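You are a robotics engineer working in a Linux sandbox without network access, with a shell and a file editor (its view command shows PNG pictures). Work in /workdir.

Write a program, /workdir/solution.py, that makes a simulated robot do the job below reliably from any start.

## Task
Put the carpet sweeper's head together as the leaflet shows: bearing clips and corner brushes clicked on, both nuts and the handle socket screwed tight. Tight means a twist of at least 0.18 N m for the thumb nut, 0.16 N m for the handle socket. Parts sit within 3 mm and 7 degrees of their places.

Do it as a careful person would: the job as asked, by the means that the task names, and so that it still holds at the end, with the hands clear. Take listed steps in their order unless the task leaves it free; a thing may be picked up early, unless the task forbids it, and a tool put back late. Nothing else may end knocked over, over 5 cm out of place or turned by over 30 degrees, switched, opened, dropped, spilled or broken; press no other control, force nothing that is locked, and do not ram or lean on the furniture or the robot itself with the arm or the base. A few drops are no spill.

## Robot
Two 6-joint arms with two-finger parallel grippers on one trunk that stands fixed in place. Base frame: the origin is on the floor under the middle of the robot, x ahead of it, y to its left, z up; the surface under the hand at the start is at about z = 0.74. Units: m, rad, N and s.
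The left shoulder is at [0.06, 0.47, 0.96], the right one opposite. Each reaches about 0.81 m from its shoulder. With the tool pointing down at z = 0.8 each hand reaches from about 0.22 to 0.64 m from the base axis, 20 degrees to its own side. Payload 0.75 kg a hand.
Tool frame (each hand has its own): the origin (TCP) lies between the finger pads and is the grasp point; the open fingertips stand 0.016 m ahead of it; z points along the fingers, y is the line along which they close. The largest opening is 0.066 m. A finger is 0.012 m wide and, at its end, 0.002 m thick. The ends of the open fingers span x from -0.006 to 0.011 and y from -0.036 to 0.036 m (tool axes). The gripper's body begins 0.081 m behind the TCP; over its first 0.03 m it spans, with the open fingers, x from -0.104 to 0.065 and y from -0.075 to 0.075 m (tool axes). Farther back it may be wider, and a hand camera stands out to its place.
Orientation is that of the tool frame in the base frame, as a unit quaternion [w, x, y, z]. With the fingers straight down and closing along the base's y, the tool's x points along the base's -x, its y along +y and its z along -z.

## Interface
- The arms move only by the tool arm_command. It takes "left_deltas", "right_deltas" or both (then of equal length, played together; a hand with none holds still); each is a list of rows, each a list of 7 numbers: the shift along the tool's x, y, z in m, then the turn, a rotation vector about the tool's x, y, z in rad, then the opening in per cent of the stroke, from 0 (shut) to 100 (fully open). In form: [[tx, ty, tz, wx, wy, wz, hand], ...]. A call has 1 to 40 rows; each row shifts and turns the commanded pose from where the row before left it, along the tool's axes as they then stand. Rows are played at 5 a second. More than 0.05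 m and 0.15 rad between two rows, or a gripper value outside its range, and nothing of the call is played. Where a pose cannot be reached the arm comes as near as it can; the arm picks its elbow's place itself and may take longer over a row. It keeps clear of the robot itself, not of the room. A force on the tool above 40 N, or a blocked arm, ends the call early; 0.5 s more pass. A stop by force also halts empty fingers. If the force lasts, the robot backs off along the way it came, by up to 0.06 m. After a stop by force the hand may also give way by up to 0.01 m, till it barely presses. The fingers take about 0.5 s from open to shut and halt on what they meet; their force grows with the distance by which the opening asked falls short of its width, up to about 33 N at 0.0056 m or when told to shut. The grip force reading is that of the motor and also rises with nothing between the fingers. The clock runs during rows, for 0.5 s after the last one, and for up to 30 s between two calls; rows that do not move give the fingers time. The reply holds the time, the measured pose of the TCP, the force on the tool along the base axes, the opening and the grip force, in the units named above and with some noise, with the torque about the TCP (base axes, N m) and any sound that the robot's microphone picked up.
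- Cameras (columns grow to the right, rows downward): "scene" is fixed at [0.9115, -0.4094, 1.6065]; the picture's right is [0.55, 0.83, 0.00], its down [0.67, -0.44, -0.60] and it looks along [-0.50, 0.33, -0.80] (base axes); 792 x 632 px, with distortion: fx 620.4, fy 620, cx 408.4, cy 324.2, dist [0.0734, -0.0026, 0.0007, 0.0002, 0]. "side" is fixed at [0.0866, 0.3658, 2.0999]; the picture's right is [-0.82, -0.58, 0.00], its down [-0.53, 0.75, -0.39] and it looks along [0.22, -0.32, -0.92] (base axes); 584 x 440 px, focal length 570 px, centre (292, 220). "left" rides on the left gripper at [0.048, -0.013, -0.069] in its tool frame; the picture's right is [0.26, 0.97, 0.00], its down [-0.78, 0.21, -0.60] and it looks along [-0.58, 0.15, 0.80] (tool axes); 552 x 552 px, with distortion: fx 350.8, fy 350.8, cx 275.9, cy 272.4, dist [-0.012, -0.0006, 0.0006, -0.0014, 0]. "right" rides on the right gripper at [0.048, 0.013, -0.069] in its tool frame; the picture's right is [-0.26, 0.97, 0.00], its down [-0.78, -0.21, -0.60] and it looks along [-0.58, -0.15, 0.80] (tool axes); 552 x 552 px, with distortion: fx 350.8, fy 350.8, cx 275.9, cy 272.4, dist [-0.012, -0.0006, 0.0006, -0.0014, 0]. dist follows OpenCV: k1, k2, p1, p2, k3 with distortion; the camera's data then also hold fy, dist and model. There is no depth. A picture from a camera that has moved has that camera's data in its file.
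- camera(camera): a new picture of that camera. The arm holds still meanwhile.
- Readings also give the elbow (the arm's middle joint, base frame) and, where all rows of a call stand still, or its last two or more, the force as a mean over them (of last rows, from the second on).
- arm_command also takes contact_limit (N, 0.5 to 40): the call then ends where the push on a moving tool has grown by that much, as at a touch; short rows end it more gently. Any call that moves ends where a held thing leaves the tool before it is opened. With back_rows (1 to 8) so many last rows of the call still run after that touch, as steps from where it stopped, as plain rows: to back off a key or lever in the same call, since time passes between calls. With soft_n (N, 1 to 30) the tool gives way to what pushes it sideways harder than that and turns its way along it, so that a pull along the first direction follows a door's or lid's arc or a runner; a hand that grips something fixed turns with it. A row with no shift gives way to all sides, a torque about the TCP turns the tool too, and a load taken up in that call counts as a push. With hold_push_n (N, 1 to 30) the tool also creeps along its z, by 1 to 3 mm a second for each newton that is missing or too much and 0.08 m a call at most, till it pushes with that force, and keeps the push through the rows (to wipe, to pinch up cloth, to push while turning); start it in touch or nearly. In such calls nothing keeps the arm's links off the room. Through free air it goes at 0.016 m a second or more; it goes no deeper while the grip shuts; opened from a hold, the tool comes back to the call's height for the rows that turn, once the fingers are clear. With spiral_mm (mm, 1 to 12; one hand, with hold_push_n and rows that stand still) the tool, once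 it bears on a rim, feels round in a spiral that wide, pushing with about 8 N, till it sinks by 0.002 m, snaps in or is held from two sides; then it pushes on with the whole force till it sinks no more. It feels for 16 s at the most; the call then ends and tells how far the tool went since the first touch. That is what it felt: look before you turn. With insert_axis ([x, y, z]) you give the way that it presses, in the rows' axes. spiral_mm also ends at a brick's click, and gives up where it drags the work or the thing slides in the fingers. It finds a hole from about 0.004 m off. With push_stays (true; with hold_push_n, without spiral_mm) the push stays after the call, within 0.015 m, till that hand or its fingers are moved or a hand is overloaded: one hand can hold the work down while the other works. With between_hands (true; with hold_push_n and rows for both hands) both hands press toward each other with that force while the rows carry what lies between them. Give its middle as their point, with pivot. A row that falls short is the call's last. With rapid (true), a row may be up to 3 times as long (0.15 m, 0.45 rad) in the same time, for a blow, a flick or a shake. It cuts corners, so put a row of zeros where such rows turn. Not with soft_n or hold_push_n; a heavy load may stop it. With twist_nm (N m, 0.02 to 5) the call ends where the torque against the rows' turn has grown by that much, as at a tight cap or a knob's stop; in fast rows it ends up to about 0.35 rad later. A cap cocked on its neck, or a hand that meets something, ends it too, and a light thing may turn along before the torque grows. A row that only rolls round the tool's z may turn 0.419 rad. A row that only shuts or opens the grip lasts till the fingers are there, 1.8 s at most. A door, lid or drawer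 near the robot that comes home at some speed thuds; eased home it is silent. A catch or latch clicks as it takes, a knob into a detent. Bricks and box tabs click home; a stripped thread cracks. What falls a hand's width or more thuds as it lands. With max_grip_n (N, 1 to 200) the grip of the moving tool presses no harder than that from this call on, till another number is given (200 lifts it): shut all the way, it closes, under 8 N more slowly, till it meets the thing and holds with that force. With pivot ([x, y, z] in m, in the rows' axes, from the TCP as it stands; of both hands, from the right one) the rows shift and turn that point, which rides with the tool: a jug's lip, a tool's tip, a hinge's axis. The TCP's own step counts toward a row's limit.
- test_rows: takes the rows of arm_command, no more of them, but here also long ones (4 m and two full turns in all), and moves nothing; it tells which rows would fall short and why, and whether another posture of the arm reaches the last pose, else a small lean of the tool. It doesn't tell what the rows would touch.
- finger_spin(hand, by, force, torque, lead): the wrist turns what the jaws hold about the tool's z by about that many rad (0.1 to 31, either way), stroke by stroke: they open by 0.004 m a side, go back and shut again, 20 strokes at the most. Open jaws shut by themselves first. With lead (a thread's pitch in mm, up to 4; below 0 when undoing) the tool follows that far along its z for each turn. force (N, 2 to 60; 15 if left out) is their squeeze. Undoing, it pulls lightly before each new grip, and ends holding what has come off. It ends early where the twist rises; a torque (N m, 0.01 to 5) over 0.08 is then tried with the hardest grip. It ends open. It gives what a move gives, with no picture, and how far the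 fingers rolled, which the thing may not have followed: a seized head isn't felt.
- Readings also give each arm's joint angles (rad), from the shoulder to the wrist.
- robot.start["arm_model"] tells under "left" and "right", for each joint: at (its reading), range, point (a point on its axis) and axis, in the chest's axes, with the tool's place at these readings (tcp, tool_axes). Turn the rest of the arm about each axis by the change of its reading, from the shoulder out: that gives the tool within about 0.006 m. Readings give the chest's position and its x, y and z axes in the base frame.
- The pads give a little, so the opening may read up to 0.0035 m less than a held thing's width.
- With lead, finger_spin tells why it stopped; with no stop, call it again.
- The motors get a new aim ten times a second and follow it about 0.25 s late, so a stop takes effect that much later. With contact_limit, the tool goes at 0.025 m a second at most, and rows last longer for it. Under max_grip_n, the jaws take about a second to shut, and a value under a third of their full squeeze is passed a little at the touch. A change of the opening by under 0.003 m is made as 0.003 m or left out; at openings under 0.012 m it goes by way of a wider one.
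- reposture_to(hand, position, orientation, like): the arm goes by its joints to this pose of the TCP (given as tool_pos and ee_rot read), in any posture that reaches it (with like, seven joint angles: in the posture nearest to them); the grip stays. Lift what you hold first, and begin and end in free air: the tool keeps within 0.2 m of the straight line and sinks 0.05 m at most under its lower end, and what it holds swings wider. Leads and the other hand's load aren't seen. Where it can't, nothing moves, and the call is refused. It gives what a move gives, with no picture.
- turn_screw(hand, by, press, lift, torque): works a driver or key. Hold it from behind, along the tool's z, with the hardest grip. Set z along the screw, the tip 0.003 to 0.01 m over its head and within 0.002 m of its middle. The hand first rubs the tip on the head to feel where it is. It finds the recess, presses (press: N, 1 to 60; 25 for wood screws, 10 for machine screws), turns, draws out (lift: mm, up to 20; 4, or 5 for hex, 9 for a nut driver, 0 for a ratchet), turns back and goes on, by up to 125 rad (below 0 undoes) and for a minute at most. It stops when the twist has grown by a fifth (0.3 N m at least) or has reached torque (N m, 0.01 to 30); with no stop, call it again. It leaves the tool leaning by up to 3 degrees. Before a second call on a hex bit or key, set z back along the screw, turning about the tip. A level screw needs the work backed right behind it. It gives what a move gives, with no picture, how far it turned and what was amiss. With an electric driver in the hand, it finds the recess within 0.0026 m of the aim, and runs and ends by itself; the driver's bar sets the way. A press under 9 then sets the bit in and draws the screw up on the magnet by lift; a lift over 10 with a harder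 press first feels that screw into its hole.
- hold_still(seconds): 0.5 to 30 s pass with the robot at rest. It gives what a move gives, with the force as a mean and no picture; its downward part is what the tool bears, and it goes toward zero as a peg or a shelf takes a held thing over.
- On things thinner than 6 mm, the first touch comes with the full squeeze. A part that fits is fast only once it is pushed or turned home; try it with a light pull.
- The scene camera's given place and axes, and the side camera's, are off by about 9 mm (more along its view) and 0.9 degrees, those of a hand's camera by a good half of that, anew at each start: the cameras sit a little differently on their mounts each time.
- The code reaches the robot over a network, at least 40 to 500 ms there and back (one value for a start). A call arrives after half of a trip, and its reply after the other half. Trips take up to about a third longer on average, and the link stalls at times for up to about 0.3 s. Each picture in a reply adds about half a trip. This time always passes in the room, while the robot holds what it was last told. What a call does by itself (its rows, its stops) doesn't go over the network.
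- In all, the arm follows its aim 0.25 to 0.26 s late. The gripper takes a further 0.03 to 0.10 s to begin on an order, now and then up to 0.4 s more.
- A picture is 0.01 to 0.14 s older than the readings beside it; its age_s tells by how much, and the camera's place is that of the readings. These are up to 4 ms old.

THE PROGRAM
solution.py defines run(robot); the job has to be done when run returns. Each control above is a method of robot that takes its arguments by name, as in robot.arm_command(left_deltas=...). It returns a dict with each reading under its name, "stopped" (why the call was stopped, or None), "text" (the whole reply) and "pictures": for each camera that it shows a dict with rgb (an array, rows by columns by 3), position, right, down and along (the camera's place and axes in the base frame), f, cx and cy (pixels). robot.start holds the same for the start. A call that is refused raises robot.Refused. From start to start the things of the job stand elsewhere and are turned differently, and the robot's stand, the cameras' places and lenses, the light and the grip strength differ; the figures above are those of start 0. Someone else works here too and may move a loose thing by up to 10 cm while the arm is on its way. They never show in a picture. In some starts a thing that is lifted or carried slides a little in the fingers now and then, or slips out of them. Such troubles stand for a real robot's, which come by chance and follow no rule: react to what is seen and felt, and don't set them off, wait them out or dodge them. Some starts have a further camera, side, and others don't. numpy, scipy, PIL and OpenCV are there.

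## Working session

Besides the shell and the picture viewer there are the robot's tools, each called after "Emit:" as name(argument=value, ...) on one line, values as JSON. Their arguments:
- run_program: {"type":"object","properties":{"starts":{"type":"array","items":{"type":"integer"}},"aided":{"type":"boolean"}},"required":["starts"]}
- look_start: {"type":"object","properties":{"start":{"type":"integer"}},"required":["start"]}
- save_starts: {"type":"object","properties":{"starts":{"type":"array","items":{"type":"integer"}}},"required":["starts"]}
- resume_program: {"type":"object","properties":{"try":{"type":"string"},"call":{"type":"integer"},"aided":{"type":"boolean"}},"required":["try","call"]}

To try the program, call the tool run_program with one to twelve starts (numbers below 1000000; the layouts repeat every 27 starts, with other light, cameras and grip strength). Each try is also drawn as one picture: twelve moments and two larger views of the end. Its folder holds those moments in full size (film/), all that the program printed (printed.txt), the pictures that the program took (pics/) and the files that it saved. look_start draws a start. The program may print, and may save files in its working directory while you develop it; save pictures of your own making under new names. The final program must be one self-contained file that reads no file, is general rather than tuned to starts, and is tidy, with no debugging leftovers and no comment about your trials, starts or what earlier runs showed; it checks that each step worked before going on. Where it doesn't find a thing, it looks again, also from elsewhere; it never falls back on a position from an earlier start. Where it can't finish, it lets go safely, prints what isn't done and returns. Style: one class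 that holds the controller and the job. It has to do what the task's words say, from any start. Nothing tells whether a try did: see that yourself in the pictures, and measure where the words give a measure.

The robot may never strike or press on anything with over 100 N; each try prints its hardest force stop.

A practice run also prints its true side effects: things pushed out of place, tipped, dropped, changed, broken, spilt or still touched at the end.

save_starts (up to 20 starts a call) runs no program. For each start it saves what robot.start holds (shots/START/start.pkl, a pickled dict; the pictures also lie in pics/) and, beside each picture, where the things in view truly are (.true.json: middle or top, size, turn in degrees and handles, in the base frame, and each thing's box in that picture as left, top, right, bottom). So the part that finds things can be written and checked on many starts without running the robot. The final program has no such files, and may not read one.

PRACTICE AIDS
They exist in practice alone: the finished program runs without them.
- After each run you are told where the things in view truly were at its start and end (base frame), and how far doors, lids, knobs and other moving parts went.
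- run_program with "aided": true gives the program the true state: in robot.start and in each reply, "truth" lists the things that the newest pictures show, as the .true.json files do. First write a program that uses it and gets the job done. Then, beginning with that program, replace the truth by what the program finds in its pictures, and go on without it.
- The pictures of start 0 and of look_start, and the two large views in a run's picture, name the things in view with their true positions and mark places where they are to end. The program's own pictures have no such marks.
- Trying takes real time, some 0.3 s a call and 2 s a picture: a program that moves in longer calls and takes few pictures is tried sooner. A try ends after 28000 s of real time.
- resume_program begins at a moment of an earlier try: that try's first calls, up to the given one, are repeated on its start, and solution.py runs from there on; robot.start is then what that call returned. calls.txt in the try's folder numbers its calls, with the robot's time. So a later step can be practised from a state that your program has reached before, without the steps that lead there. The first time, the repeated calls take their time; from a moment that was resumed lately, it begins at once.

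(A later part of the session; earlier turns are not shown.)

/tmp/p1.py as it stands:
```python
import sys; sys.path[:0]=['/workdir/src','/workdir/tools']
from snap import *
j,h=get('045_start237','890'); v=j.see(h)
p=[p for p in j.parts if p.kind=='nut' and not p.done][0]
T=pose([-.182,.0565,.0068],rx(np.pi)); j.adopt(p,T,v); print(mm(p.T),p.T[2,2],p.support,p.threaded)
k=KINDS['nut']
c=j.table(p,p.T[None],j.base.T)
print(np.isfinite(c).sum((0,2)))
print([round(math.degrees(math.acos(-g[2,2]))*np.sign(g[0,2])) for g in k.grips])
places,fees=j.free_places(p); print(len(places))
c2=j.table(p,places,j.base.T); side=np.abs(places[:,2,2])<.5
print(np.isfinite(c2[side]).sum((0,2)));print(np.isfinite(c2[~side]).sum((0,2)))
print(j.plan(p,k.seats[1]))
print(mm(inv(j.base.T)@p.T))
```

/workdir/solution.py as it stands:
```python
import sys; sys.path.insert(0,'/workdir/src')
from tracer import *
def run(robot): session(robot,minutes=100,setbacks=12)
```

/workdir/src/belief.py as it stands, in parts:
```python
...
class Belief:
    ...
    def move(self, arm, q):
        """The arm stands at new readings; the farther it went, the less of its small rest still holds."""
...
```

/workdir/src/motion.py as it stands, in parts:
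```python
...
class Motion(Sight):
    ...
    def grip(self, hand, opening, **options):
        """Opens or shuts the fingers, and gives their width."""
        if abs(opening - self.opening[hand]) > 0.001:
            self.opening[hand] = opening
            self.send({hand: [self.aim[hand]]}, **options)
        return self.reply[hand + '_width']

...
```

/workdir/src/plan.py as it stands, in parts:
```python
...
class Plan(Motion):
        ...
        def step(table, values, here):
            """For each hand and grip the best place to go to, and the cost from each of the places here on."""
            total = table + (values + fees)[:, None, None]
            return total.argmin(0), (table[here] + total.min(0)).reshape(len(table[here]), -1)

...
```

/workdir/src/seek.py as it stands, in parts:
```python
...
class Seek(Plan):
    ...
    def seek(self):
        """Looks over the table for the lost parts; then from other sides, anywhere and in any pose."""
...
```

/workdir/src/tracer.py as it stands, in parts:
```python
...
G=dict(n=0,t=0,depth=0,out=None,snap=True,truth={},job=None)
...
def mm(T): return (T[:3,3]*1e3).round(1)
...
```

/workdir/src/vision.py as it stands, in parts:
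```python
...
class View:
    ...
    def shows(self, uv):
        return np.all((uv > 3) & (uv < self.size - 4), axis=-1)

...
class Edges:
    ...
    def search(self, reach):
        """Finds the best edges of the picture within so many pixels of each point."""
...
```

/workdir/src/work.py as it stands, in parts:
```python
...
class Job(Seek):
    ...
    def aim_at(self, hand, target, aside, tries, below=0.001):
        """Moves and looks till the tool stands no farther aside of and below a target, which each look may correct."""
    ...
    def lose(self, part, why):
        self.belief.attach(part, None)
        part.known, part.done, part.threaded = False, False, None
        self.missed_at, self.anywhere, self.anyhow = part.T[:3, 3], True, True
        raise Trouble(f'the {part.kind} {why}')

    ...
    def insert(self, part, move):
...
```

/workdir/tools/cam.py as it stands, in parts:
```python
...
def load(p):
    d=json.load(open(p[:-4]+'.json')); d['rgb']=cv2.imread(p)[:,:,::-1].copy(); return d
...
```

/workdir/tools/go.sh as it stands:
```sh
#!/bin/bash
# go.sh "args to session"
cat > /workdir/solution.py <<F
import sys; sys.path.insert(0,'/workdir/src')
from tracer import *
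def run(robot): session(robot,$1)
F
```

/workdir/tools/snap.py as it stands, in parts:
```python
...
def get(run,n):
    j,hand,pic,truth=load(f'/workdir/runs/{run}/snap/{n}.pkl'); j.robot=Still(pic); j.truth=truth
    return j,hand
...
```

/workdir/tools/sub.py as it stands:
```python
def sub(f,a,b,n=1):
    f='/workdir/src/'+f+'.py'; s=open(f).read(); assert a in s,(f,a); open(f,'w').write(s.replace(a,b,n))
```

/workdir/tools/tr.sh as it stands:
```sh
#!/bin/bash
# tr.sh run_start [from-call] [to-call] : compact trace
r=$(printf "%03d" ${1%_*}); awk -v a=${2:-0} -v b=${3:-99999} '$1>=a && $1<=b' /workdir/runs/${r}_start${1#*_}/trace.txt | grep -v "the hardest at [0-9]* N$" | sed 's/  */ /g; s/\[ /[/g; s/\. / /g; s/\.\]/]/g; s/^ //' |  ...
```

```bash
cd /workdir; python tools/snap.py -c focus -z 4 -n 3 -s 440 45_237:856,860,862; cat > /tmp/w.py <<'E'
import glob,re,collections,numpy as np
D=collections.defaultdict(list)
for f in sorted(glob.glob('/workdir/runs/04[0-5]_*/trace.txt')):
    k=None
    for l in open(f):
        m=re.search(r' pick (\w+)@',l)
        if m: k=m.group(1)
        m=re.search(r'grip \w 0.0 -> ([\d.]+)',l)
        if m and k: D[k].append((float(m.group(1)),f[14:26],l.split()[0])); k=None
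for k,v in D.items():
    c=collections.Counter(round(x[0]*2)/2 for x in v); print(k,sorted(c.items()))
E
python /tmp/w.py; cat > /tmp/p2.py <<'E'
import sys; sys.path[:0]=['/workdir/src','/workdir/tools']
from snap import *
for n in (856,858,860,862,867):
    j,h=get('045_start237',str(n)); p=j.focus; print(n,mm(inv(j.arm[h].T)@p.T),end=' ');v=j.see(h); print(mm(inv(j.arm[h].T)@p.T), j.reply[h+'_width'])
E
python /tmp/p2.py
```

```text
pan [(10.5, 32), (11.0, 140)]
brush [(16.5, 59), (17.0, 64), (18.0, 1)]
nut [(21.0, 1), (24.5, 7), (25.0, 63), (25.5, 33), (26.0, 29)]
roller [(30.5, 1), (39.0, 19), (39.5, 26)]
clip [(20.5, 72), (21.0, 159)]
wheel [(12.5, 38), (13.0, 119), (44.5, 1)]
comb [(5.5, 1), (6.0, 92)]
hood [(33.5, 84)]
yoke [(23.0, 27), (23.5, 10)]
socket [(23.0, 4), (23.5, 72), (24.0, 4)]
856 [-1.3  0.6 13.6] [-1.3  0.6 13.9] 0.0405
858 [-0.6 -0.2 13.3] [-0.5 -0.3 13.4] 0.0405
860 [ 0.4 -0.1 16.6] [ 2.8 -0.6 18.3] 0.0405
862 [ 0.1 -0.1 16.4] [-2.3  0.6 14.3] 0.0405
867 [-3.4 -0.  13.4] [-3.4 -0.  13.4] 0.0
```

View /workdir/v/a.png

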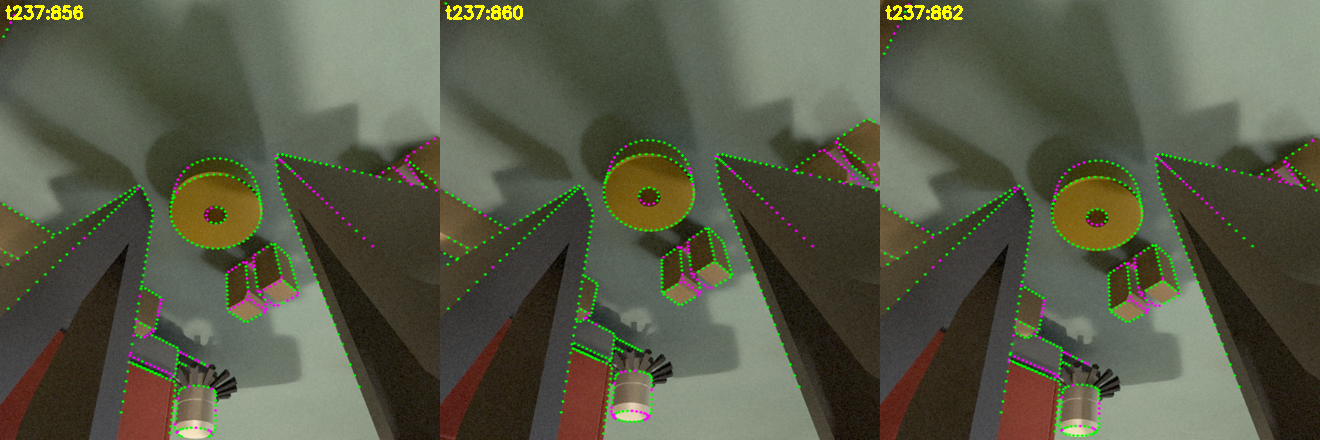

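```bash
cd /workdir; cat > /tmp/w.py <<'E'
import glob,re,collections,numpy as np
D=collections.defaultdict(list)
for f in sorted(glob.glob('/workdir/runs/04[0-5]_*/trace.txt')):
    k=None
    for l in open(f):
        m=re.search(r' pick (\w+)@',l)
        if m: k=m.group(1); n=0
        if k and ' shift ' in l: n+=1
        m=re.search(r'grip \w 0.0 -> ([\d.]+)',l)
        if m and k: D[k].append(n-1); k=None
for k,v in D.items():
    c=collections.Counter(v); print(k,sorted(c.items()))
E
python /tmp/w.py; grep -h -B6 -A8 "force on\|40 N" runs/045_start232/trace.txt | grep -v "the hardest at [0-9]* N$" | sed 's/  */ /g' | cut -c1-200 | head -40;  grep -h -B8 -A12 "left the tool" runs/045_start238/trace.txt | sed 's/  */ /g' | cut -c1-170 | head -40
```

```text
pan [(1, 123), (2, 35), (3, 3), (4, 11)]
brush [(1, 88), (2, 26), (3, 5), (4, 5)]
nut [(1, 85), (2, 28), (3, 6), (4, 14)]
roller [(1, 31), (2, 11), (3, 1), (4, 3)]
clip [(1, 169), (2, 49), (3, 5), (4, 8)]
wheel [(1, 130), (2, 23), (3, 3), (4, 2)]
comb [(1, 51), (2, 36), (3, 1), (4, 5)]
hood [(1, 42), (2, 23), (3, 1), (4, 18)]
yoke [(1, 25), (2, 6), (3, 3), (4, 3)]
socket [(1, 58), (2, 14), (3, 4), (4, 4)]
 955 1780 shift r miss [-0.2 -1.2 -0.5] F [ 1. -0. -5.] w40.3 
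 957 1784 see r S0.76 b0.76 f0.00 
 957 1784 stroke True [ 0.2 -0.1 0.8] [ 0. -0.4 -4.1] s0.69 [([0.56, -0.203, 0.839], -133.0)]
 958 1787 shift r miss [ 0.2 0.1 -0. ] F [1. 0. 3.] w40.3 
 959 1787 see r S0.76 b0.81 f0.00 
 960 1790 grip r 0.0 -> 25.5
 963 1794 !! arm_command stopped in row 6 (right hand): the force on the tool passed its limit at 40 N (the readings are from after the stop) ([0.05, 0.23, -0.13], 0.0184)
 964 1796 roll False [-3.4, -1.6, -3.5] [0.16, -0.22, -0.03] q6 -0.72 w 0.0184 12.9
 965 1797 grip r 40.0 -> 40.3
 966 1798 shift r miss [ 0.3 -1.3 -1. ] F [-2. -2. -4.] w40.3 
 968 1800 see r S0.69 b0.75 f0.00 
 968 1800 stroke False [ 0.3 -0. 0.4] [ 0. -0.4 -4.1] s0.69 [([0.561, -0.202, 0.839], -133.0)]
 969 1803 shift r miss [0. 0.3 1. ] F [2. 1. 3.] w40.3 
 970 1803 see r S0.70 b0.79 f0.00 
 971 1805 grip r 0.0 -> 25.8
 664 1058 see l S0.75 b0.78 f0.00 hood s0.82 [ 10.4 300.2 24.6] t0
 665 1061 shift l miss [-0.7 -0.7 -1. ] F [-0. -0. 3.] w49.6 
 666 1061 see l S0.78 b0.79 f0.00 hood s0.81 [ 10.3 300.1 24.6] t0
 667 1062 shift l miss [ 0.4 -0.8 0.3] F [ 1. -2. 3.] w49.6 
 668 1062 see l S0.77 b0.79 f0.00 hood s0.80 [ 10.3 300.1 24.5] t0
 669 1064 grip l 0.0 -> 33.4
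 670 1066 shift l miss [-1.6 0.5 -2.8] F [-0. 1. -7.] w33.4 
 670 1066 put hood@[ 8. 301. 47.]t1 l>[-18. 278. 24.]
 672 1070 !! arm_command stopped in row 1 (left hand): the held thing left the tool
 673 1071 TROUBLE stopped in row 1 (left hand): the held thing left the tool; the commanded pose is now the measured one
 673 1071 withdraw
 675 1074 grip r 8.0 -> 8.0
 677 1076 grip l 8.0 -> 8.0
 677 1076 seek
 680 1079 see l S0.67 b0.63 f0.77 wheel:0.36
 680 1079 stock cpu 0.4 hood[ 10. 300. 25.]:1.59
 680 1079 examine hood [ 10. 300. 25.]
 683 1083 see l S0.63 b0.64 f0.70 roller:0.29 wheel:0.44
 683 1083 adopt hood [ 10. 300. 25.] 0.0020
 683 1083 install hood [ 0. 0. 52.]
 683 1083 plan hood@[ 10. 300. 24.]t0 l>[-18. 278. 24.] lean 0 0 goal tilt 0 cpu 0.5
 683 1083 pick hood@[ 10. 300. 24.]t0 l>[-18. 278. 24.]
```

```bash
cd /workdir; cp -r src old/src_045; python - <<'E'
import sys; sys.path.insert(0,'/workdir/tools')
from sub import sub
sub('work',"""        self.aim_at(hand, lambda: part.T @ move.grip, 0.001, 4)
        if not -0.005 < self.grip(""","""        self.aim_at(hand, lambda: part.T @ move.grip, 0.001, 6, 0.0018)
        if not -0.0036 < self.grip(""")
sub('sight','''        """Takes a picture and corrects the belief by all that it shows."""
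''','''        """Takes a picture and corrects the belief by all that it shows."""
        self.check_load(hand)
''')
sub('work','''    def recognise(self''','''    def check_load(self, hand):
        if self.load(hand) and self.reply[hand + '_width'] < self.held - 0.005:
            self.lose(self.load(hand), 'has slipped out')

    def recognise(self''')
sub('work','''            part, width = self.load(hand), self.reply[hand + '_width']
            if part and width < self.held - 0.005:
                with contextlib.suppress(Trouble):
                    self.lose(part, 'has slipped out')
            if not self.load(hand) and self.opening[hand] == 0:
                self.grip(hand, min(OPEN, width + 0.008))
''','''            with contextlib.suppress(Trouble):
                self.check_load(hand)
            if not self.load(hand) and self.opening[hand] == 0:
                self.grip(hand, min(OPEN, self.reply[hand + '_width'] + 0.008))
''')
sub('models',"[(0, 0, 0), (90, 0, 360), (40, 0, 360), (180, 0, 0)], 2,","[(0, 0, 0), (90, 0, 360), (105, 0, 360), (40, 0, 360), (180, 0, 0)], 3,")
E
cat src/detect.py; python /tmp/p1.py
```

```text
import copy
from vision import *
from models import *


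def floor(kind, point):
    """The height of what a part lies on at a point: the yoke's two blocks, the mat or the table."""
    if kind == 'yoke' and np.all(np.abs(point - KINDS[kind].cradles[0][:3, 3])[:2] < [0.025, 0.07]):
        return 0.0098
    return 0 if on_mat(point) > 0 else -0.008


def lying_flat(kind, T, within):
    """The pose in which a part near T lies flat on its floor; None if that is too far from T."""
    shape, rests = SHAPES[kind], [rest for rest, _ in KINDS[kind].rests if KINDS[kind].stands and np.abs(rest[2]).max() > 0.9999]
    ups = np.array([rest[2] @ turn[:3, :3] for rest in rests for turn in KINDS[kind].turns]).reshape(-1, 3)
    if np.max(ups @ T[2, :3], initial=0) > 0.98:
        R = rot(np.cross(T[:3, :3] @ ups[np.argmax(ups @ T[2, :3])], UP)) @ T[:3, :3]
        flat = shape.resting(R, [*T[:2, 3], floor(kind, T[:3, 3])])
        if np.abs(apply(flat - T, shape.corners)[:, 2]).max() < within:
            return flat


class Search:
    """Looks in a view for parts, among what the known bodies don't explain. Odd poses are likelier if a part has fallen."""

    def __init__(self, view, bodies, fallen=False):
        self.fallen = fallen
        self.view, self.bodies, self.maps = copy.copy(view), [Body(body.kind, body.T, shape=body.shape) for body in bodies], {}
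        self.view.lens = Body('lens', view.T)
        rays = view.rays(view.grid(4))
        depth, colour = view.cast(bodies, rays)
        rows = len(range(2, view.size[1], 4))
        self.depth = np.minimum(depth, 5).reshape(rows, -1)
        self.spot = view.T[:3, 3] + rays.reshape(rows, -1, 3) * self.depth[..., None]
        self.like = [likeness(view.hue, c) for c in range(GLARE)]
        for c, also in ((YELLOW, GLARE), (BRASS, GLARE), (BRISTLE, WOOD), (STEEL, CREAM)):
            self.like[c] = np.maximum(self.like[c], likeness(view.hue, also))
        self.known = np.max(self.like, axis=0) - 2
        shaded = cv2.resize(np.all(np.abs(self.spot[..., :2]) < [0.088, 0.1], axis=-1).astype(np.uint8), tuple(view.size)) > 0
        self.known[shaded] = np.maximum(self.known, self.like[DARK] - 0.8)[shaded]
        for c in np.unique(colour):
            where = cv2.dilate((colour == c).reshape(rows, -1).astype(np.uint8), np.ones((2, 2)))
            where = cv2.resize(where, tuple(view.size), interpolation=cv2.INTER_NEAREST) > 0
            self.known[where] = np.maximum(self.known, self.like[c])[where]
        self.like[ANY] = np.max(self.like[DARK:], axis=0) - 1

    def odds(self, colour):
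        """For each pixel, how much better this colour explains it than the known bodies do."""
        if colour not in self.maps:
            self.maps[colour] = np.clip(self.like[colour] - self.known, 0 if colour == BRISTLE else -2, 2)
        return self.maps[colour]

    def paint(self, kind, T, shifts):
        """How well the colours suit a part at T, moved by each of the shifts in pixels: 1 at best."""
        view, shape = self.view, SHAPES[kind]
        corners = view.project(apply(T, shape.corners))
        uv = corners.min(0) + np.ptp(corners, axis=0) * (np.mgrid[-3:19, -3:19].reshape(2, -1).T + 0.5) / 16
        depth, colour = view.cast([Body(kind, T, shape=shape)], view.rays(uv))
        inside = np.isfinite(depth)
        rim = (cv2.dilate(inside.reshape(22, 22).astype(np.uint8), np.ones((5, 5))).ravel() > 0) & ~inside
        at = uv + shifts[:, None]
        cell = np.clip(at // 4, 0, np.array(self.depth.shape[::-1]) - 1).astype(int)
        seen = view.shows(at) & (rim | (self.depth[cell[..., 1], cell[..., 0]] > depth - 0.015))
        worth = -1.3 * rim * np.maximum(sample(self.odds(KINDS[kind].colour), at), 0)
        for c in np.unique(colour[inside]):
            k = inside & (colour == c)
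            worth[:, k] = sample(self.odds(c), at[:, k])
        return (worth * seen).sum(1) / (2 * inside.sum() + 1)

    def seeds(self, kind, colour, wanted):
        """Pixels around which there is most of a colour of the part, and the height of what lies behind them."""
        size = np.sort(SHAPES[kind].high - SHAPES[kind].low) * self.view.f[0] / np.median(self.depth) / 4
        heat = cv2.resize(np.maximum(self.odds(colour), -0.3), self.depth.shape[::-1], interpolation=cv2.INTER_AREA)
        heat = cv2.GaussianBlur(heat, (0, 0), min((0.28 if colour == KINDS[kind].colour else 0.1) * math.sqrt(size[1] * size[2]), 20))
        peaks = np.argwhere((heat == cv2.dilate(heat, np.ones((5, 5)))) & (heat > 0.12) & wanted(self.spot) & (self.spot[..., 2] < 0.1))
        return [(peak[::-1] * 4.0 + 2, self.spot[(*peak, 2)]) for peak in sorted(peaks, key=lambda peak: -heat[tuple(peak)])]

    def guesses(self, kind, seed, level):
        """Poses in which the part may lie around a pixel, for each of its ways to rest or to lean; the best first."""
        view, shape, eye = self.view, SHAPES[kind], self.view.T[:3, 3]

        def placed(uv, R, top):
            ray = view.rays(uv[None])[0]
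            top = floor(kind, placed(uv, R, 0)[:3, 3]) if top is None else top
            return pose(eye + ray * (top - (shape.corners @ R[2]).min() - eye[2]) / min(ray[2], -0.1), R)

        ways = [(rest, period, np.eye(3), None if level < 0.03 else level) for rest, period in KINDS[kind].rests]
        point = placed(seed, ways[0][0], 0)[:3, 3]
        if abs(on_mat(point) + shape.radius / 3) < 0.6 * shape.radius + 0.006:
            outward = unit([on_mat(point) - on_mat(point + 1e-4 * axis) for axis in np.eye(3)])
            most = math.asin(min(0.8, 0.02 / shape.radius))
            ways += [(*ways[0][:2], rot(np.cross(UP, outward) * tilt), -0.008) for tilt in np.linspace(most, 0.1, int(most / 0.14) + 1)]
        for rest, period, lean, top in ways:
            found = []
            for yaw in range(0, max(period, 1), 20 if shape.radius < 0.05 else 10):
                R, uv = lean @ rz(math.radians(yaw)) @ rest, seed
                for reach in (0.6, 0.15):
                    T = placed(uv, R, top)
                    shifts = np.mgrid[-3:4, -3:4].reshape(2, -1).T / 3 * reach * shape.radius * view.f / math.dist(eye, T[:3, 3])
                    scores = self.paint(kind, T, shifts)
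                    uv = uv + shifts[scores.argmax()]
                found.append((scores.max(), placed(uv, R, top)))
            yield sorted(found, key=lambda guess: -guess[0])

    def tumbled(self, kind, guesses):
        """Better guesses for a part that may lean on anything: the best ones are tilted at random, less and less."""
        rng, eye, radius = np.random.default_rng(0), self.view.T[:3, 3], SHAPES[kind].radius
        guesses = sorted(guesses, key=lambda guess: -guess[0])[:4]
        for width in np.array([0.7, 0.5, 0.3, 0.2, 0.1]) * min(1, 0.04 / radius):
            shifts = np.mgrid[-2:3, -2:3].reshape(2, -1).T * min(0.3 * width * radius, 0.005)
            for i, (_, T) in list(enumerate(guesses)) * 12:
                T = pose(T[:3, 3] + unit(T[:3, 3] - eye) * rng.normal() * width * radius / 2, rot(rng.normal(size=3) * width) @ T[:3, :3])
                scores = self.paint(kind, T, shifts * self.view.f / math.dist(eye, T[:3, 3]))
                if scores.max() > guesses[i][0]:
                    guesses[i] = scores.max(), pose(self.view.T[:3, :2] @ shifts[scores.argmax()]) @ T
        return guesses

    def find(self, kind, wanted, count=3, care=2):
        """Likely poses of such a part at the wanted spots, each after its grade; the best first."""
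        found, colours = [], [KINDS[kind].colour] + [STEEL] * (kind == 'wheel')
        for seed, level in [seed for colour in colours for seed in self.seeds(kind, colour, wanted)[:count]]:
            guesses = [guess for way in self.guesses(kind, seed, level) for guess in way[:care]]
            least = max(0.03, max(guess[0] for guess in guesses) - 0.15 * care)
            graded = [self.grade(kind, T) for score, T in guesses if score > least]
            if self.fallen and graded and max(grade for grade, _ in graded) < 1.3:
                graded += [self.grade(kind, T, True) for _, T in self.tumbled(kind, guesses)]
            found += sorted(graded, key=lambda g: -g[0])[:care - 1]
        return sorted(found, key=lambda g: -g[0])

    def grade(self, kind, T, rough=False):
        """Fits a part near T. Its grade is the sum of how well its edges and its colours agree, each up to 1.

        Away from the mat's edge, lying flat is likelier than any other pose. A nut's collar has more edges to show than its top.
        """
        shape, flat = SHAPES[kind], lying_flat(kind, T, 0.002)
        slack = 0.002 + 0.03 * shape.radius
        leans = abs(on_mat(T[:3, 3])) < shape.radius and abs(KINDS[kind].rests[0][0][2] @ T[2, :3]) > 0.55
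        doubt = spread(2 * slack, min(0.15, 0.006 / shape.radius)) if rough else spread([slack, slack, 0.0015], [0.07, 0.07, 0.1], T)
        tries = [(T, doubt, 0.04 if leans or self.fallen and flat is None else 0.2)]
        if flat is not None:
            tries.append((flat, spread([slack, slack, 6e-4], [0.008, 0.008, 0.1], flat), 0))
        graded = []
        for T, doubt, odd in tries:
            step, _, support = self.view.fit(Body(kind, T, shape=shape), self.bodies, doubt)
            T = T @ step_of(step)
            collar = 0.15 * (kind == 'nut' and T[2, 2] < -0.7)
            graded.append(((support or 0) + self.paint(kind, T, np.zeros((1, 2)))[0] - odd + collar, T))
        return max(graded, key=lambda g: g[0])
[-181.8   56.5    7. ] -0.9999999795900016 0.7232711574596422 None
[[15 13  0  0  0  0  0  0  0  0  0  0  0  0  0  0  0  0  0  0  0  0  0 22]
 [ 4  5  0  0  0  0  0  0  0  0  0  0  0  0  0  0  0  0  0  0  0  0  0  0]]
[165, 150, 135, 120, 105, 90, 75, 60, 45, 30, 15, 0, -15, -30, -45, -60, -75, -90, -105, -120, -135, -150, -165, -180]
2664
[[   0  662 1543 1730 1950 2174 2300 2320 1156    0    0    0    0    0  686 1559 1799 1990 2128 2226 2269 1070    0    0]
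 [   0  758 1590 1943 2189 2218 2044 1768  818    0    0    0    0    0  663 1519 1918 2208 2233 2102 1832  893    0    0]]
[[   0    0    0    0    0    0    0    0    0 3769 4059 4764 4832 5065 5054    0    0    0    0    0    0    0    0    0]
 [   0    0    0    0    0    0    0    0    0 4233 5315 5646 5407 4603 4046    0    0    0    0    0    0    0    0    0]]
Move(hand='right', grip=array([[ 0. , -1. ,  0. , -0. ],
       [ 0.9,  0. ,  0.5, -0. ],
       [-0.5,  0. ,  0.9, -0. ],
       [ 0. ,  0. ,  0. ,  1. ]]), width=np.float64(0.026), goal=array([[ 0.5,  0.2, -0.8,  0.1],
       [ 0.9, -0.1,  0.5, -0.3],
       [ 0. , -1. , -0.3,  0. ],
       [ 0. ,  0. ,  0. ,  1. ]]), seat=None)
[271.6 -72.7 753.5]
```

```bash
cd /workdir; python - <<'E'
import sys; sys.path.insert(0,'/workdir/tools')
from sub import sub
sub('tracer',"""        job,first,G['n']=load(f'/workdir/runs/{run:03d}_start{X}/snap/step{step}.pkl'); job.robot=link
""","""        if isinstance(step,tuple): job=load(f'/workdir/runs/{run:03d}_start{X}/snap/{step[0]}.pkl')[0]; G['n'],first=step; job.robot=link; G['job']=job; job.seek()
        else: job,first,G['n']=load(f'/workdir/runs/{run:03d}_start{X}/snap/step{step}.pkl'); job.robot=link
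""")
E
tools/go.sh "resume=(45,(890,20)),minutes=60,setbacks=10"; sed -n '888,892p' runs/045_start237/calls.txt | cut -c1-150
```

```text
888 1632.1 s arm_command
889 1633.3 s reposture_to
890 1633.7 s camera
891 1638.1 s arm_command
892 1639.2 s reposture_to
```

Emit:
resume_program(try="045_start237", call=890, aided=true)

```text
start 237: the program ran to its end; ended at 2096 s after 247 calls; force stops 0; side effects: none; picture: runs/046_start237/film.png
truly, at the start (base frame, m): brush roller middle [0.67, -0.285, 0.773], turned 0.0 degrees; sweeper wheel middle [0.579, -0.195, 0.773], turned 0.0 degrees; sweeper wheel middle [0.579, -0.253, 0.773], turned 0.0 degrees; fluff pan middle [0.472, 0.365, 0.771], turned -90.0 degrees; brush comb middle [0.465, 0.185, 0.771], turned -90.0 degrees; sweeper wheel middle [0.579, -0.311, 0.773], turned 0.0 degrees; sweeper wheel middle [0.579, -0.369, 0.773], turned 0.0 degrees; fluff pan middle [0.402, 0.365, 0.771], turned -90.0 degrees; brush comb middle [0.405, 0.185, 0.771], turned -90.0 degrees; sweeper hood middle [0.62, 0.325, 0.772], turned -90.0 degrees; handle yoke middle [0.465, -0.035, 0.775], turned 0.0 degrees; bearing clip middle [0.484, -0.23, 0.752], turned -34.0 degrees; corner brush middle [0.39, -0.292, 0.759], turned -70.0 degrees; thumb nut middle [0.361, 0.003, 0.749], turned 79.0 degrees; bearing clip middle [0.724, -0.259, 0.752], turned -106.0 degrees; corner brush middle [0.503, -0.307, 0.759], turned -155.0 degrees
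truly, at the end (base frame, m): brush roller middle [0.608, 0.022, 0.775], turned 0.0 degrees; sweeper wheel middle [0.64, 0.107, 0.775], turned 0.0 degrees; sweeper wheel middle [0.576, 0.107, 0.775], turned 0.0 degrees; fluff pan middle [0.659, 0.022, 0.783], turned -90.0 degrees; brush comb middle [0.635, 0.023, 0.785], turned 90.0 degrees; sweeper wheel middle [0.64, -0.063, 0.775], turned 0.0 degrees; sweeper wheel middle [0.575, -0.063, 0.775], turned 0.0 degrees; fluff pan middle [0.558, 0.023, 0.783], turned -90.0 degrees; brush comb middle [0.582, 0.023, 0.785], turned -90.0 degrees; sweeper hood middle [0.608, 0.022, 0.799], turned -90.0 degrees; handle yoke middle [0.608, 0.022, 0.841], turned 90.0 degrees; bearing clip middle [0.608, 0.094, 0.79], turned -90.0 degrees; corner brush middle [0.528, 0.149, 0.774], turned 126.0 degrees; thumb nut middle [0.688, 0.022, 0.839], turned 161.0 degrees; bearing clip middle [0.608, -0.049, 0.79], turned 91.0 degrees; corner brush middle [0.528, -0.105, 0.774], turned 70.0 degrees
Setback: the nut lies otherwise than it seemed.
```

```bash
cd /workdir; W=160 tools/tr.sh 46_237 | grep -v " shift \| see " | head -50; tail -2 runs/046_start237/trace.txt
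```

```text
890 0 seek
894 1643 stock cpu 0.6 nut[-182 56 7]:1.78
894 1643 examine nut [-182 56 7]
897 1649 adopt nut [-182 57 8] 0.0020
897 1649 install nut [-80 0 91]
897 1649 plan nut@[-182 56 7]t0 r>[-114 -234 14] lean 30 45 goal tilt 75 cpu 1.0
897 1649 pick nut@[-182 56 7]t0 r>[-114 -234 14]
905 1663 grip r 0.0 -> 25.5
906 1666 put nut@[-182 57 34]t0 r>[-114 -234 14]
912 1679 release nut@[-115 -235 15]t75 r>[-114 -234 14]
913 1680 grip r 36.0 -> 36.0
915 1683 plan nut@[-115 -235 15]t75 r>[54 -298 13] lean 15 0 goal tilt 90 cpu 0.9
915 1683 pick nut@[-115 -235 15]t75 r>[54 -298 13]
918 1694 adopt nut@[-115 -235 15]t75 [-117 -214 8] 
918 1694 TROUBLE the nut lies otherwise than it seemed
918 1694 withdraw
920 1697 seek
920 1697 install nut [-80 0 91]
920 1697 plan nut@[-117 -214 7]t0 r>[-81 -0 91]SEAT lean 0 0 goal tilt 0 cpu 0.8
920 1697 thread nut@[-117 -214 7]t0 r>[-81 -0 91]SEAT
920 1697 pick nut@[-117 -214 7]t0 r>[-81 -0 91]SEAT
928 1709 grip r 0.0 -> 24.8
936 1722 feel right nut@[-79 1 108]t0 [-80 0 91] 0.0126 0.0010
938 1730 engage nut@[-80 0 99]t0 r>[-81 -0 91]SEAT
938 1730 grip r 0.0 -> 24.8
941 1737 roll True [0.7, -0.4, -5.9] [0.14, 0.03, -0.02] q6 2.64 w 0.0248 33.2
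942 1738 grip r 40.0 -> 39.8
945 1743 stroke True [0.4 0.4 6.5] [0 -0 -5.7] s0.73 [([0.531, -0.161, 0.839], 154.0)]
945 1743 screw nut@[-80 0 98]t0
948 1749 grip r 0.0 -> 26.2
951 1755 roll True [-3.2, -3.4, -4.6] [0.11, -0.02, 0.02] q6 2.64 w 0.0262 12.7
952 1756 grip r 40.0 -> 40.5
955 1761 stroke True [0.6 0.4 5.8] [-0 0 -5.7] s0.72 [([0.531, -0.161, 0.839], 154.0)]
958 1768 grip r 0.0 -> 25.5
961 1774 roll True [1.2, 2.1, -3.1] [0.15, -0.18, 0.07] q6 2.64 w 0.0252 15.3
962 1775 grip r 40.0 -> 40.1
965 1780 stroke True [0.8 0.3 5.2] [-0 0.1 -5.7] s0.69 [([0.531, -0.161, 0.839], 154.0)]
968 1786 grip r 0.0 -> 25.8
971 1792 roll True [5.2, 5.9, -2.7] [-0.17, 0.1, 0.09] q6 2.63 w 0.0252 14.3
972 1793 grip r 40.0 -> 40.1
975 1798 stroke True [0.9 0.2 4.4] [-0 0.1 -5.7] s0.70 [([0.531, -0.16, 0.839], 155.0)]
978 1804 grip r 0.0 -> 26.2
981 1811 roll True [-2.1, -1.2, -1.7] [-0.12, 0.1, 0.06] q6 2.64 w 0.0262 12.7
982 1812 grip r 40.0 -> 40.5
985 1817 stroke True [1 0.1 3.5] [-0 0.2 -5.7] s0.70 [([0.531, -0.16, 0.839], 155.0)]
988 1823 grip r 0.0 -> 25.2
991 1829 roll True [-1.1, -0.6, -2.4] [0.0, 0.24, 0.03] q6 2.64 w 0.0252 12.3
992 1830 grip r 40.0 -> 40.1
995 1835 stroke True [1 -0 2.7] [-0 0.2 -5.7] s0.73 [([0.531, -0.16, 0.839], 155.0)]
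998 1841 grip r 0.0 -> 26.2
1135  2088  see l  S0.66 b0.75 f0.00 
1137  2096  == finished
```

View /workdir/runs/046_start237/film.png

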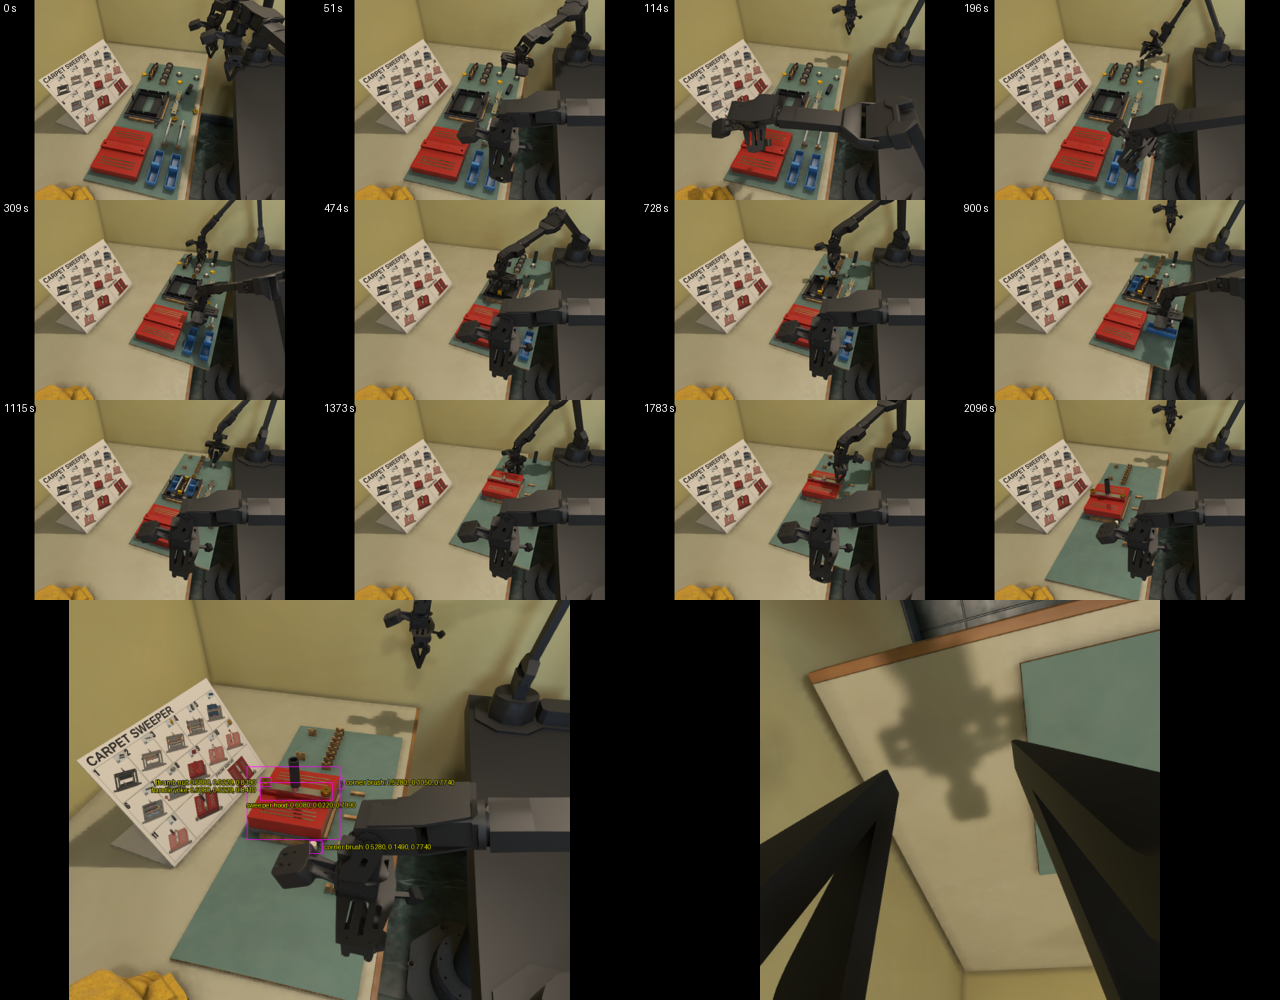

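```bash
cd /workdir; cat tools/build.py; cat src/head.txt; python tools/build.py /tmp/b.py; wc /tmp/b.py; awk 'length>132{print FILENAME": "FNR": "length}' src/{kin,shapes,models,vision,belief,detect,sight,motion,plan,seek,work}.py | wc -l; python - <<'E'
import ast,re,collections
src=open('/tmp/b.py').read(); t=ast.parse(src)
words=collections.Counter(re.findall(r'\w+',src))
for n in ast.walk(t):
    if isinstance(n,(ast.FunctionDef,ast.ClassDef)) and words[n.name]<2: print('unused def',n.name)
    if isinstance(n,ast.Import):
        for a in n.names:
            if words[a.asname or a.name]<2: print('unused import',a.name)
    if isinstance(n,ast.ImportFrom):
        for a in n.names:
            if words[a.name]<2: print('unused import',a.name)
    if isinstance(n,ast.FunctionDef):
        names=collections.Counter(x.id for x in ast.walk(n) if isinstance(x,ast.Name) and isinstance(x.ctx,ast.Load))
        for x in ast.walk(n):
            if isinstance(x,ast.Name) and isinstance(x.ctx,ast.Store) and not names[x.id] and x.id!='_': print('unused var',n.name,x.id)
        for a in n.args.args:
            if not names[a.arg] and a.arg!='self': print('unused arg',n.name,a.arg)
at=collections.Counter(x.attr for x in ast.walk(t) if isinstance(x,ast.Attribute) and isinstance(x.ctx,ast.Load))
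print({x.attr for x in ast.walk(t) if isinstance(x,ast.Attribute) and isinstance(x.ctx,ast.Store) and not at[x.attr]})
for n in t.body:
    if isinstance(n,ast.Assign):
        for x in ast.walk(n.targets[0]):
            if isinstance(x,ast.Name) and words[x.id]<2: print('unused const',x.id)
print([n.name for n in t.body if isinstance(n,ast.ClassDef)])
E
```

```text
"""Joins the modules into one file with one class for controller and job."""
import re,sys
ORDER='kin shapes models vision belief detect sight motion plan seek work'.split()
TITLE=dict(kin='Geometry and the arms',shapes='Shapes',models='The sweeper and its board, in mm',vision='Pictures',belief='What is known of all poses',detect='Finding parts',sight='The robot and its job')
PART=dict(sight='Seeing',motion='Moving',plan='Choosing grips and places',seek='Searching',work='The job')
HEAD=open('/workdir/src/head.txt').read()
top,body,init=[],[],[]
for m in ORDER:
    s=open(f'/workdir/src/{m}.py').read()
    s=re.sub(r'^(import|from) .*\n','',s,flags=re.M)
    if m in PART:
        s,c=re.split(r'^class (?:Sight|Motion|Plan|Seek|Job)\b.*\n',s,flags=re.M)
        i=re.match(r'    def __init__.*\n((?:        .*\n)+)\n',c)
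        if i: init.append(i[1].replace('        super().__init__(robot)\n','')); c=c[i.end():]
        body.append(f'    # {PART[m]}\n\n'+c.strip('\n'))
    if m=='kin': s=re.sub(r'\n\n(?=def |UPPER)','\n\n\n',s)
    if s.strip(): top.append((f'# ---- {TITLE[m]}\n\n' if m in TITLE else '')+s.strip('\n'))
cls='class Job:\n    """The controller of the two arms, and the job."""\n\n    def __init__(self, robot):\n'+''.join(init)+'\n'+'\n\n'.join(body)
open(sys.argv[1] if len(sys.argv)>1 else '/workdir/solution.py','w').write(HEAD+'\n\n'+'\n\n\n'.join(top+[cls,'def run(robot):\n    Job(robot).run()'])+'\n')
"""Puts the head of a carpet sweeper together.

All things are known by their shapes. The hand cameras lay these on the edges in their pictures, and a Kalman filter
keeps the poses of the board, the parts, the cameras and the soft arms. Poses are 4 x 4 matrices in the axes of the
board, with the origin on the mat under the middle of the sweeper's frame. The board is slid to where the right arm
reaches all seats from above, the parts are fitted in the order of the leaflet, and the board is slid back.
"""
import collections
import contextlib
import copy
import itertools
import math

import cv2
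import numpy as np
from scipy.linalg import block_diag
from scipy.spatial import ConvexHull
from scipy.spatial.transform import Rotation
  2169  14843 116546 /tmp/b.py
31
unused def wrap
set()
['Shape', 'Group', 'Body', 'Kind', 'Part', 'View', 'Edges', 'Arm', 'Belief', 'Search', 'Trouble', 'Missing', 'Job']
```

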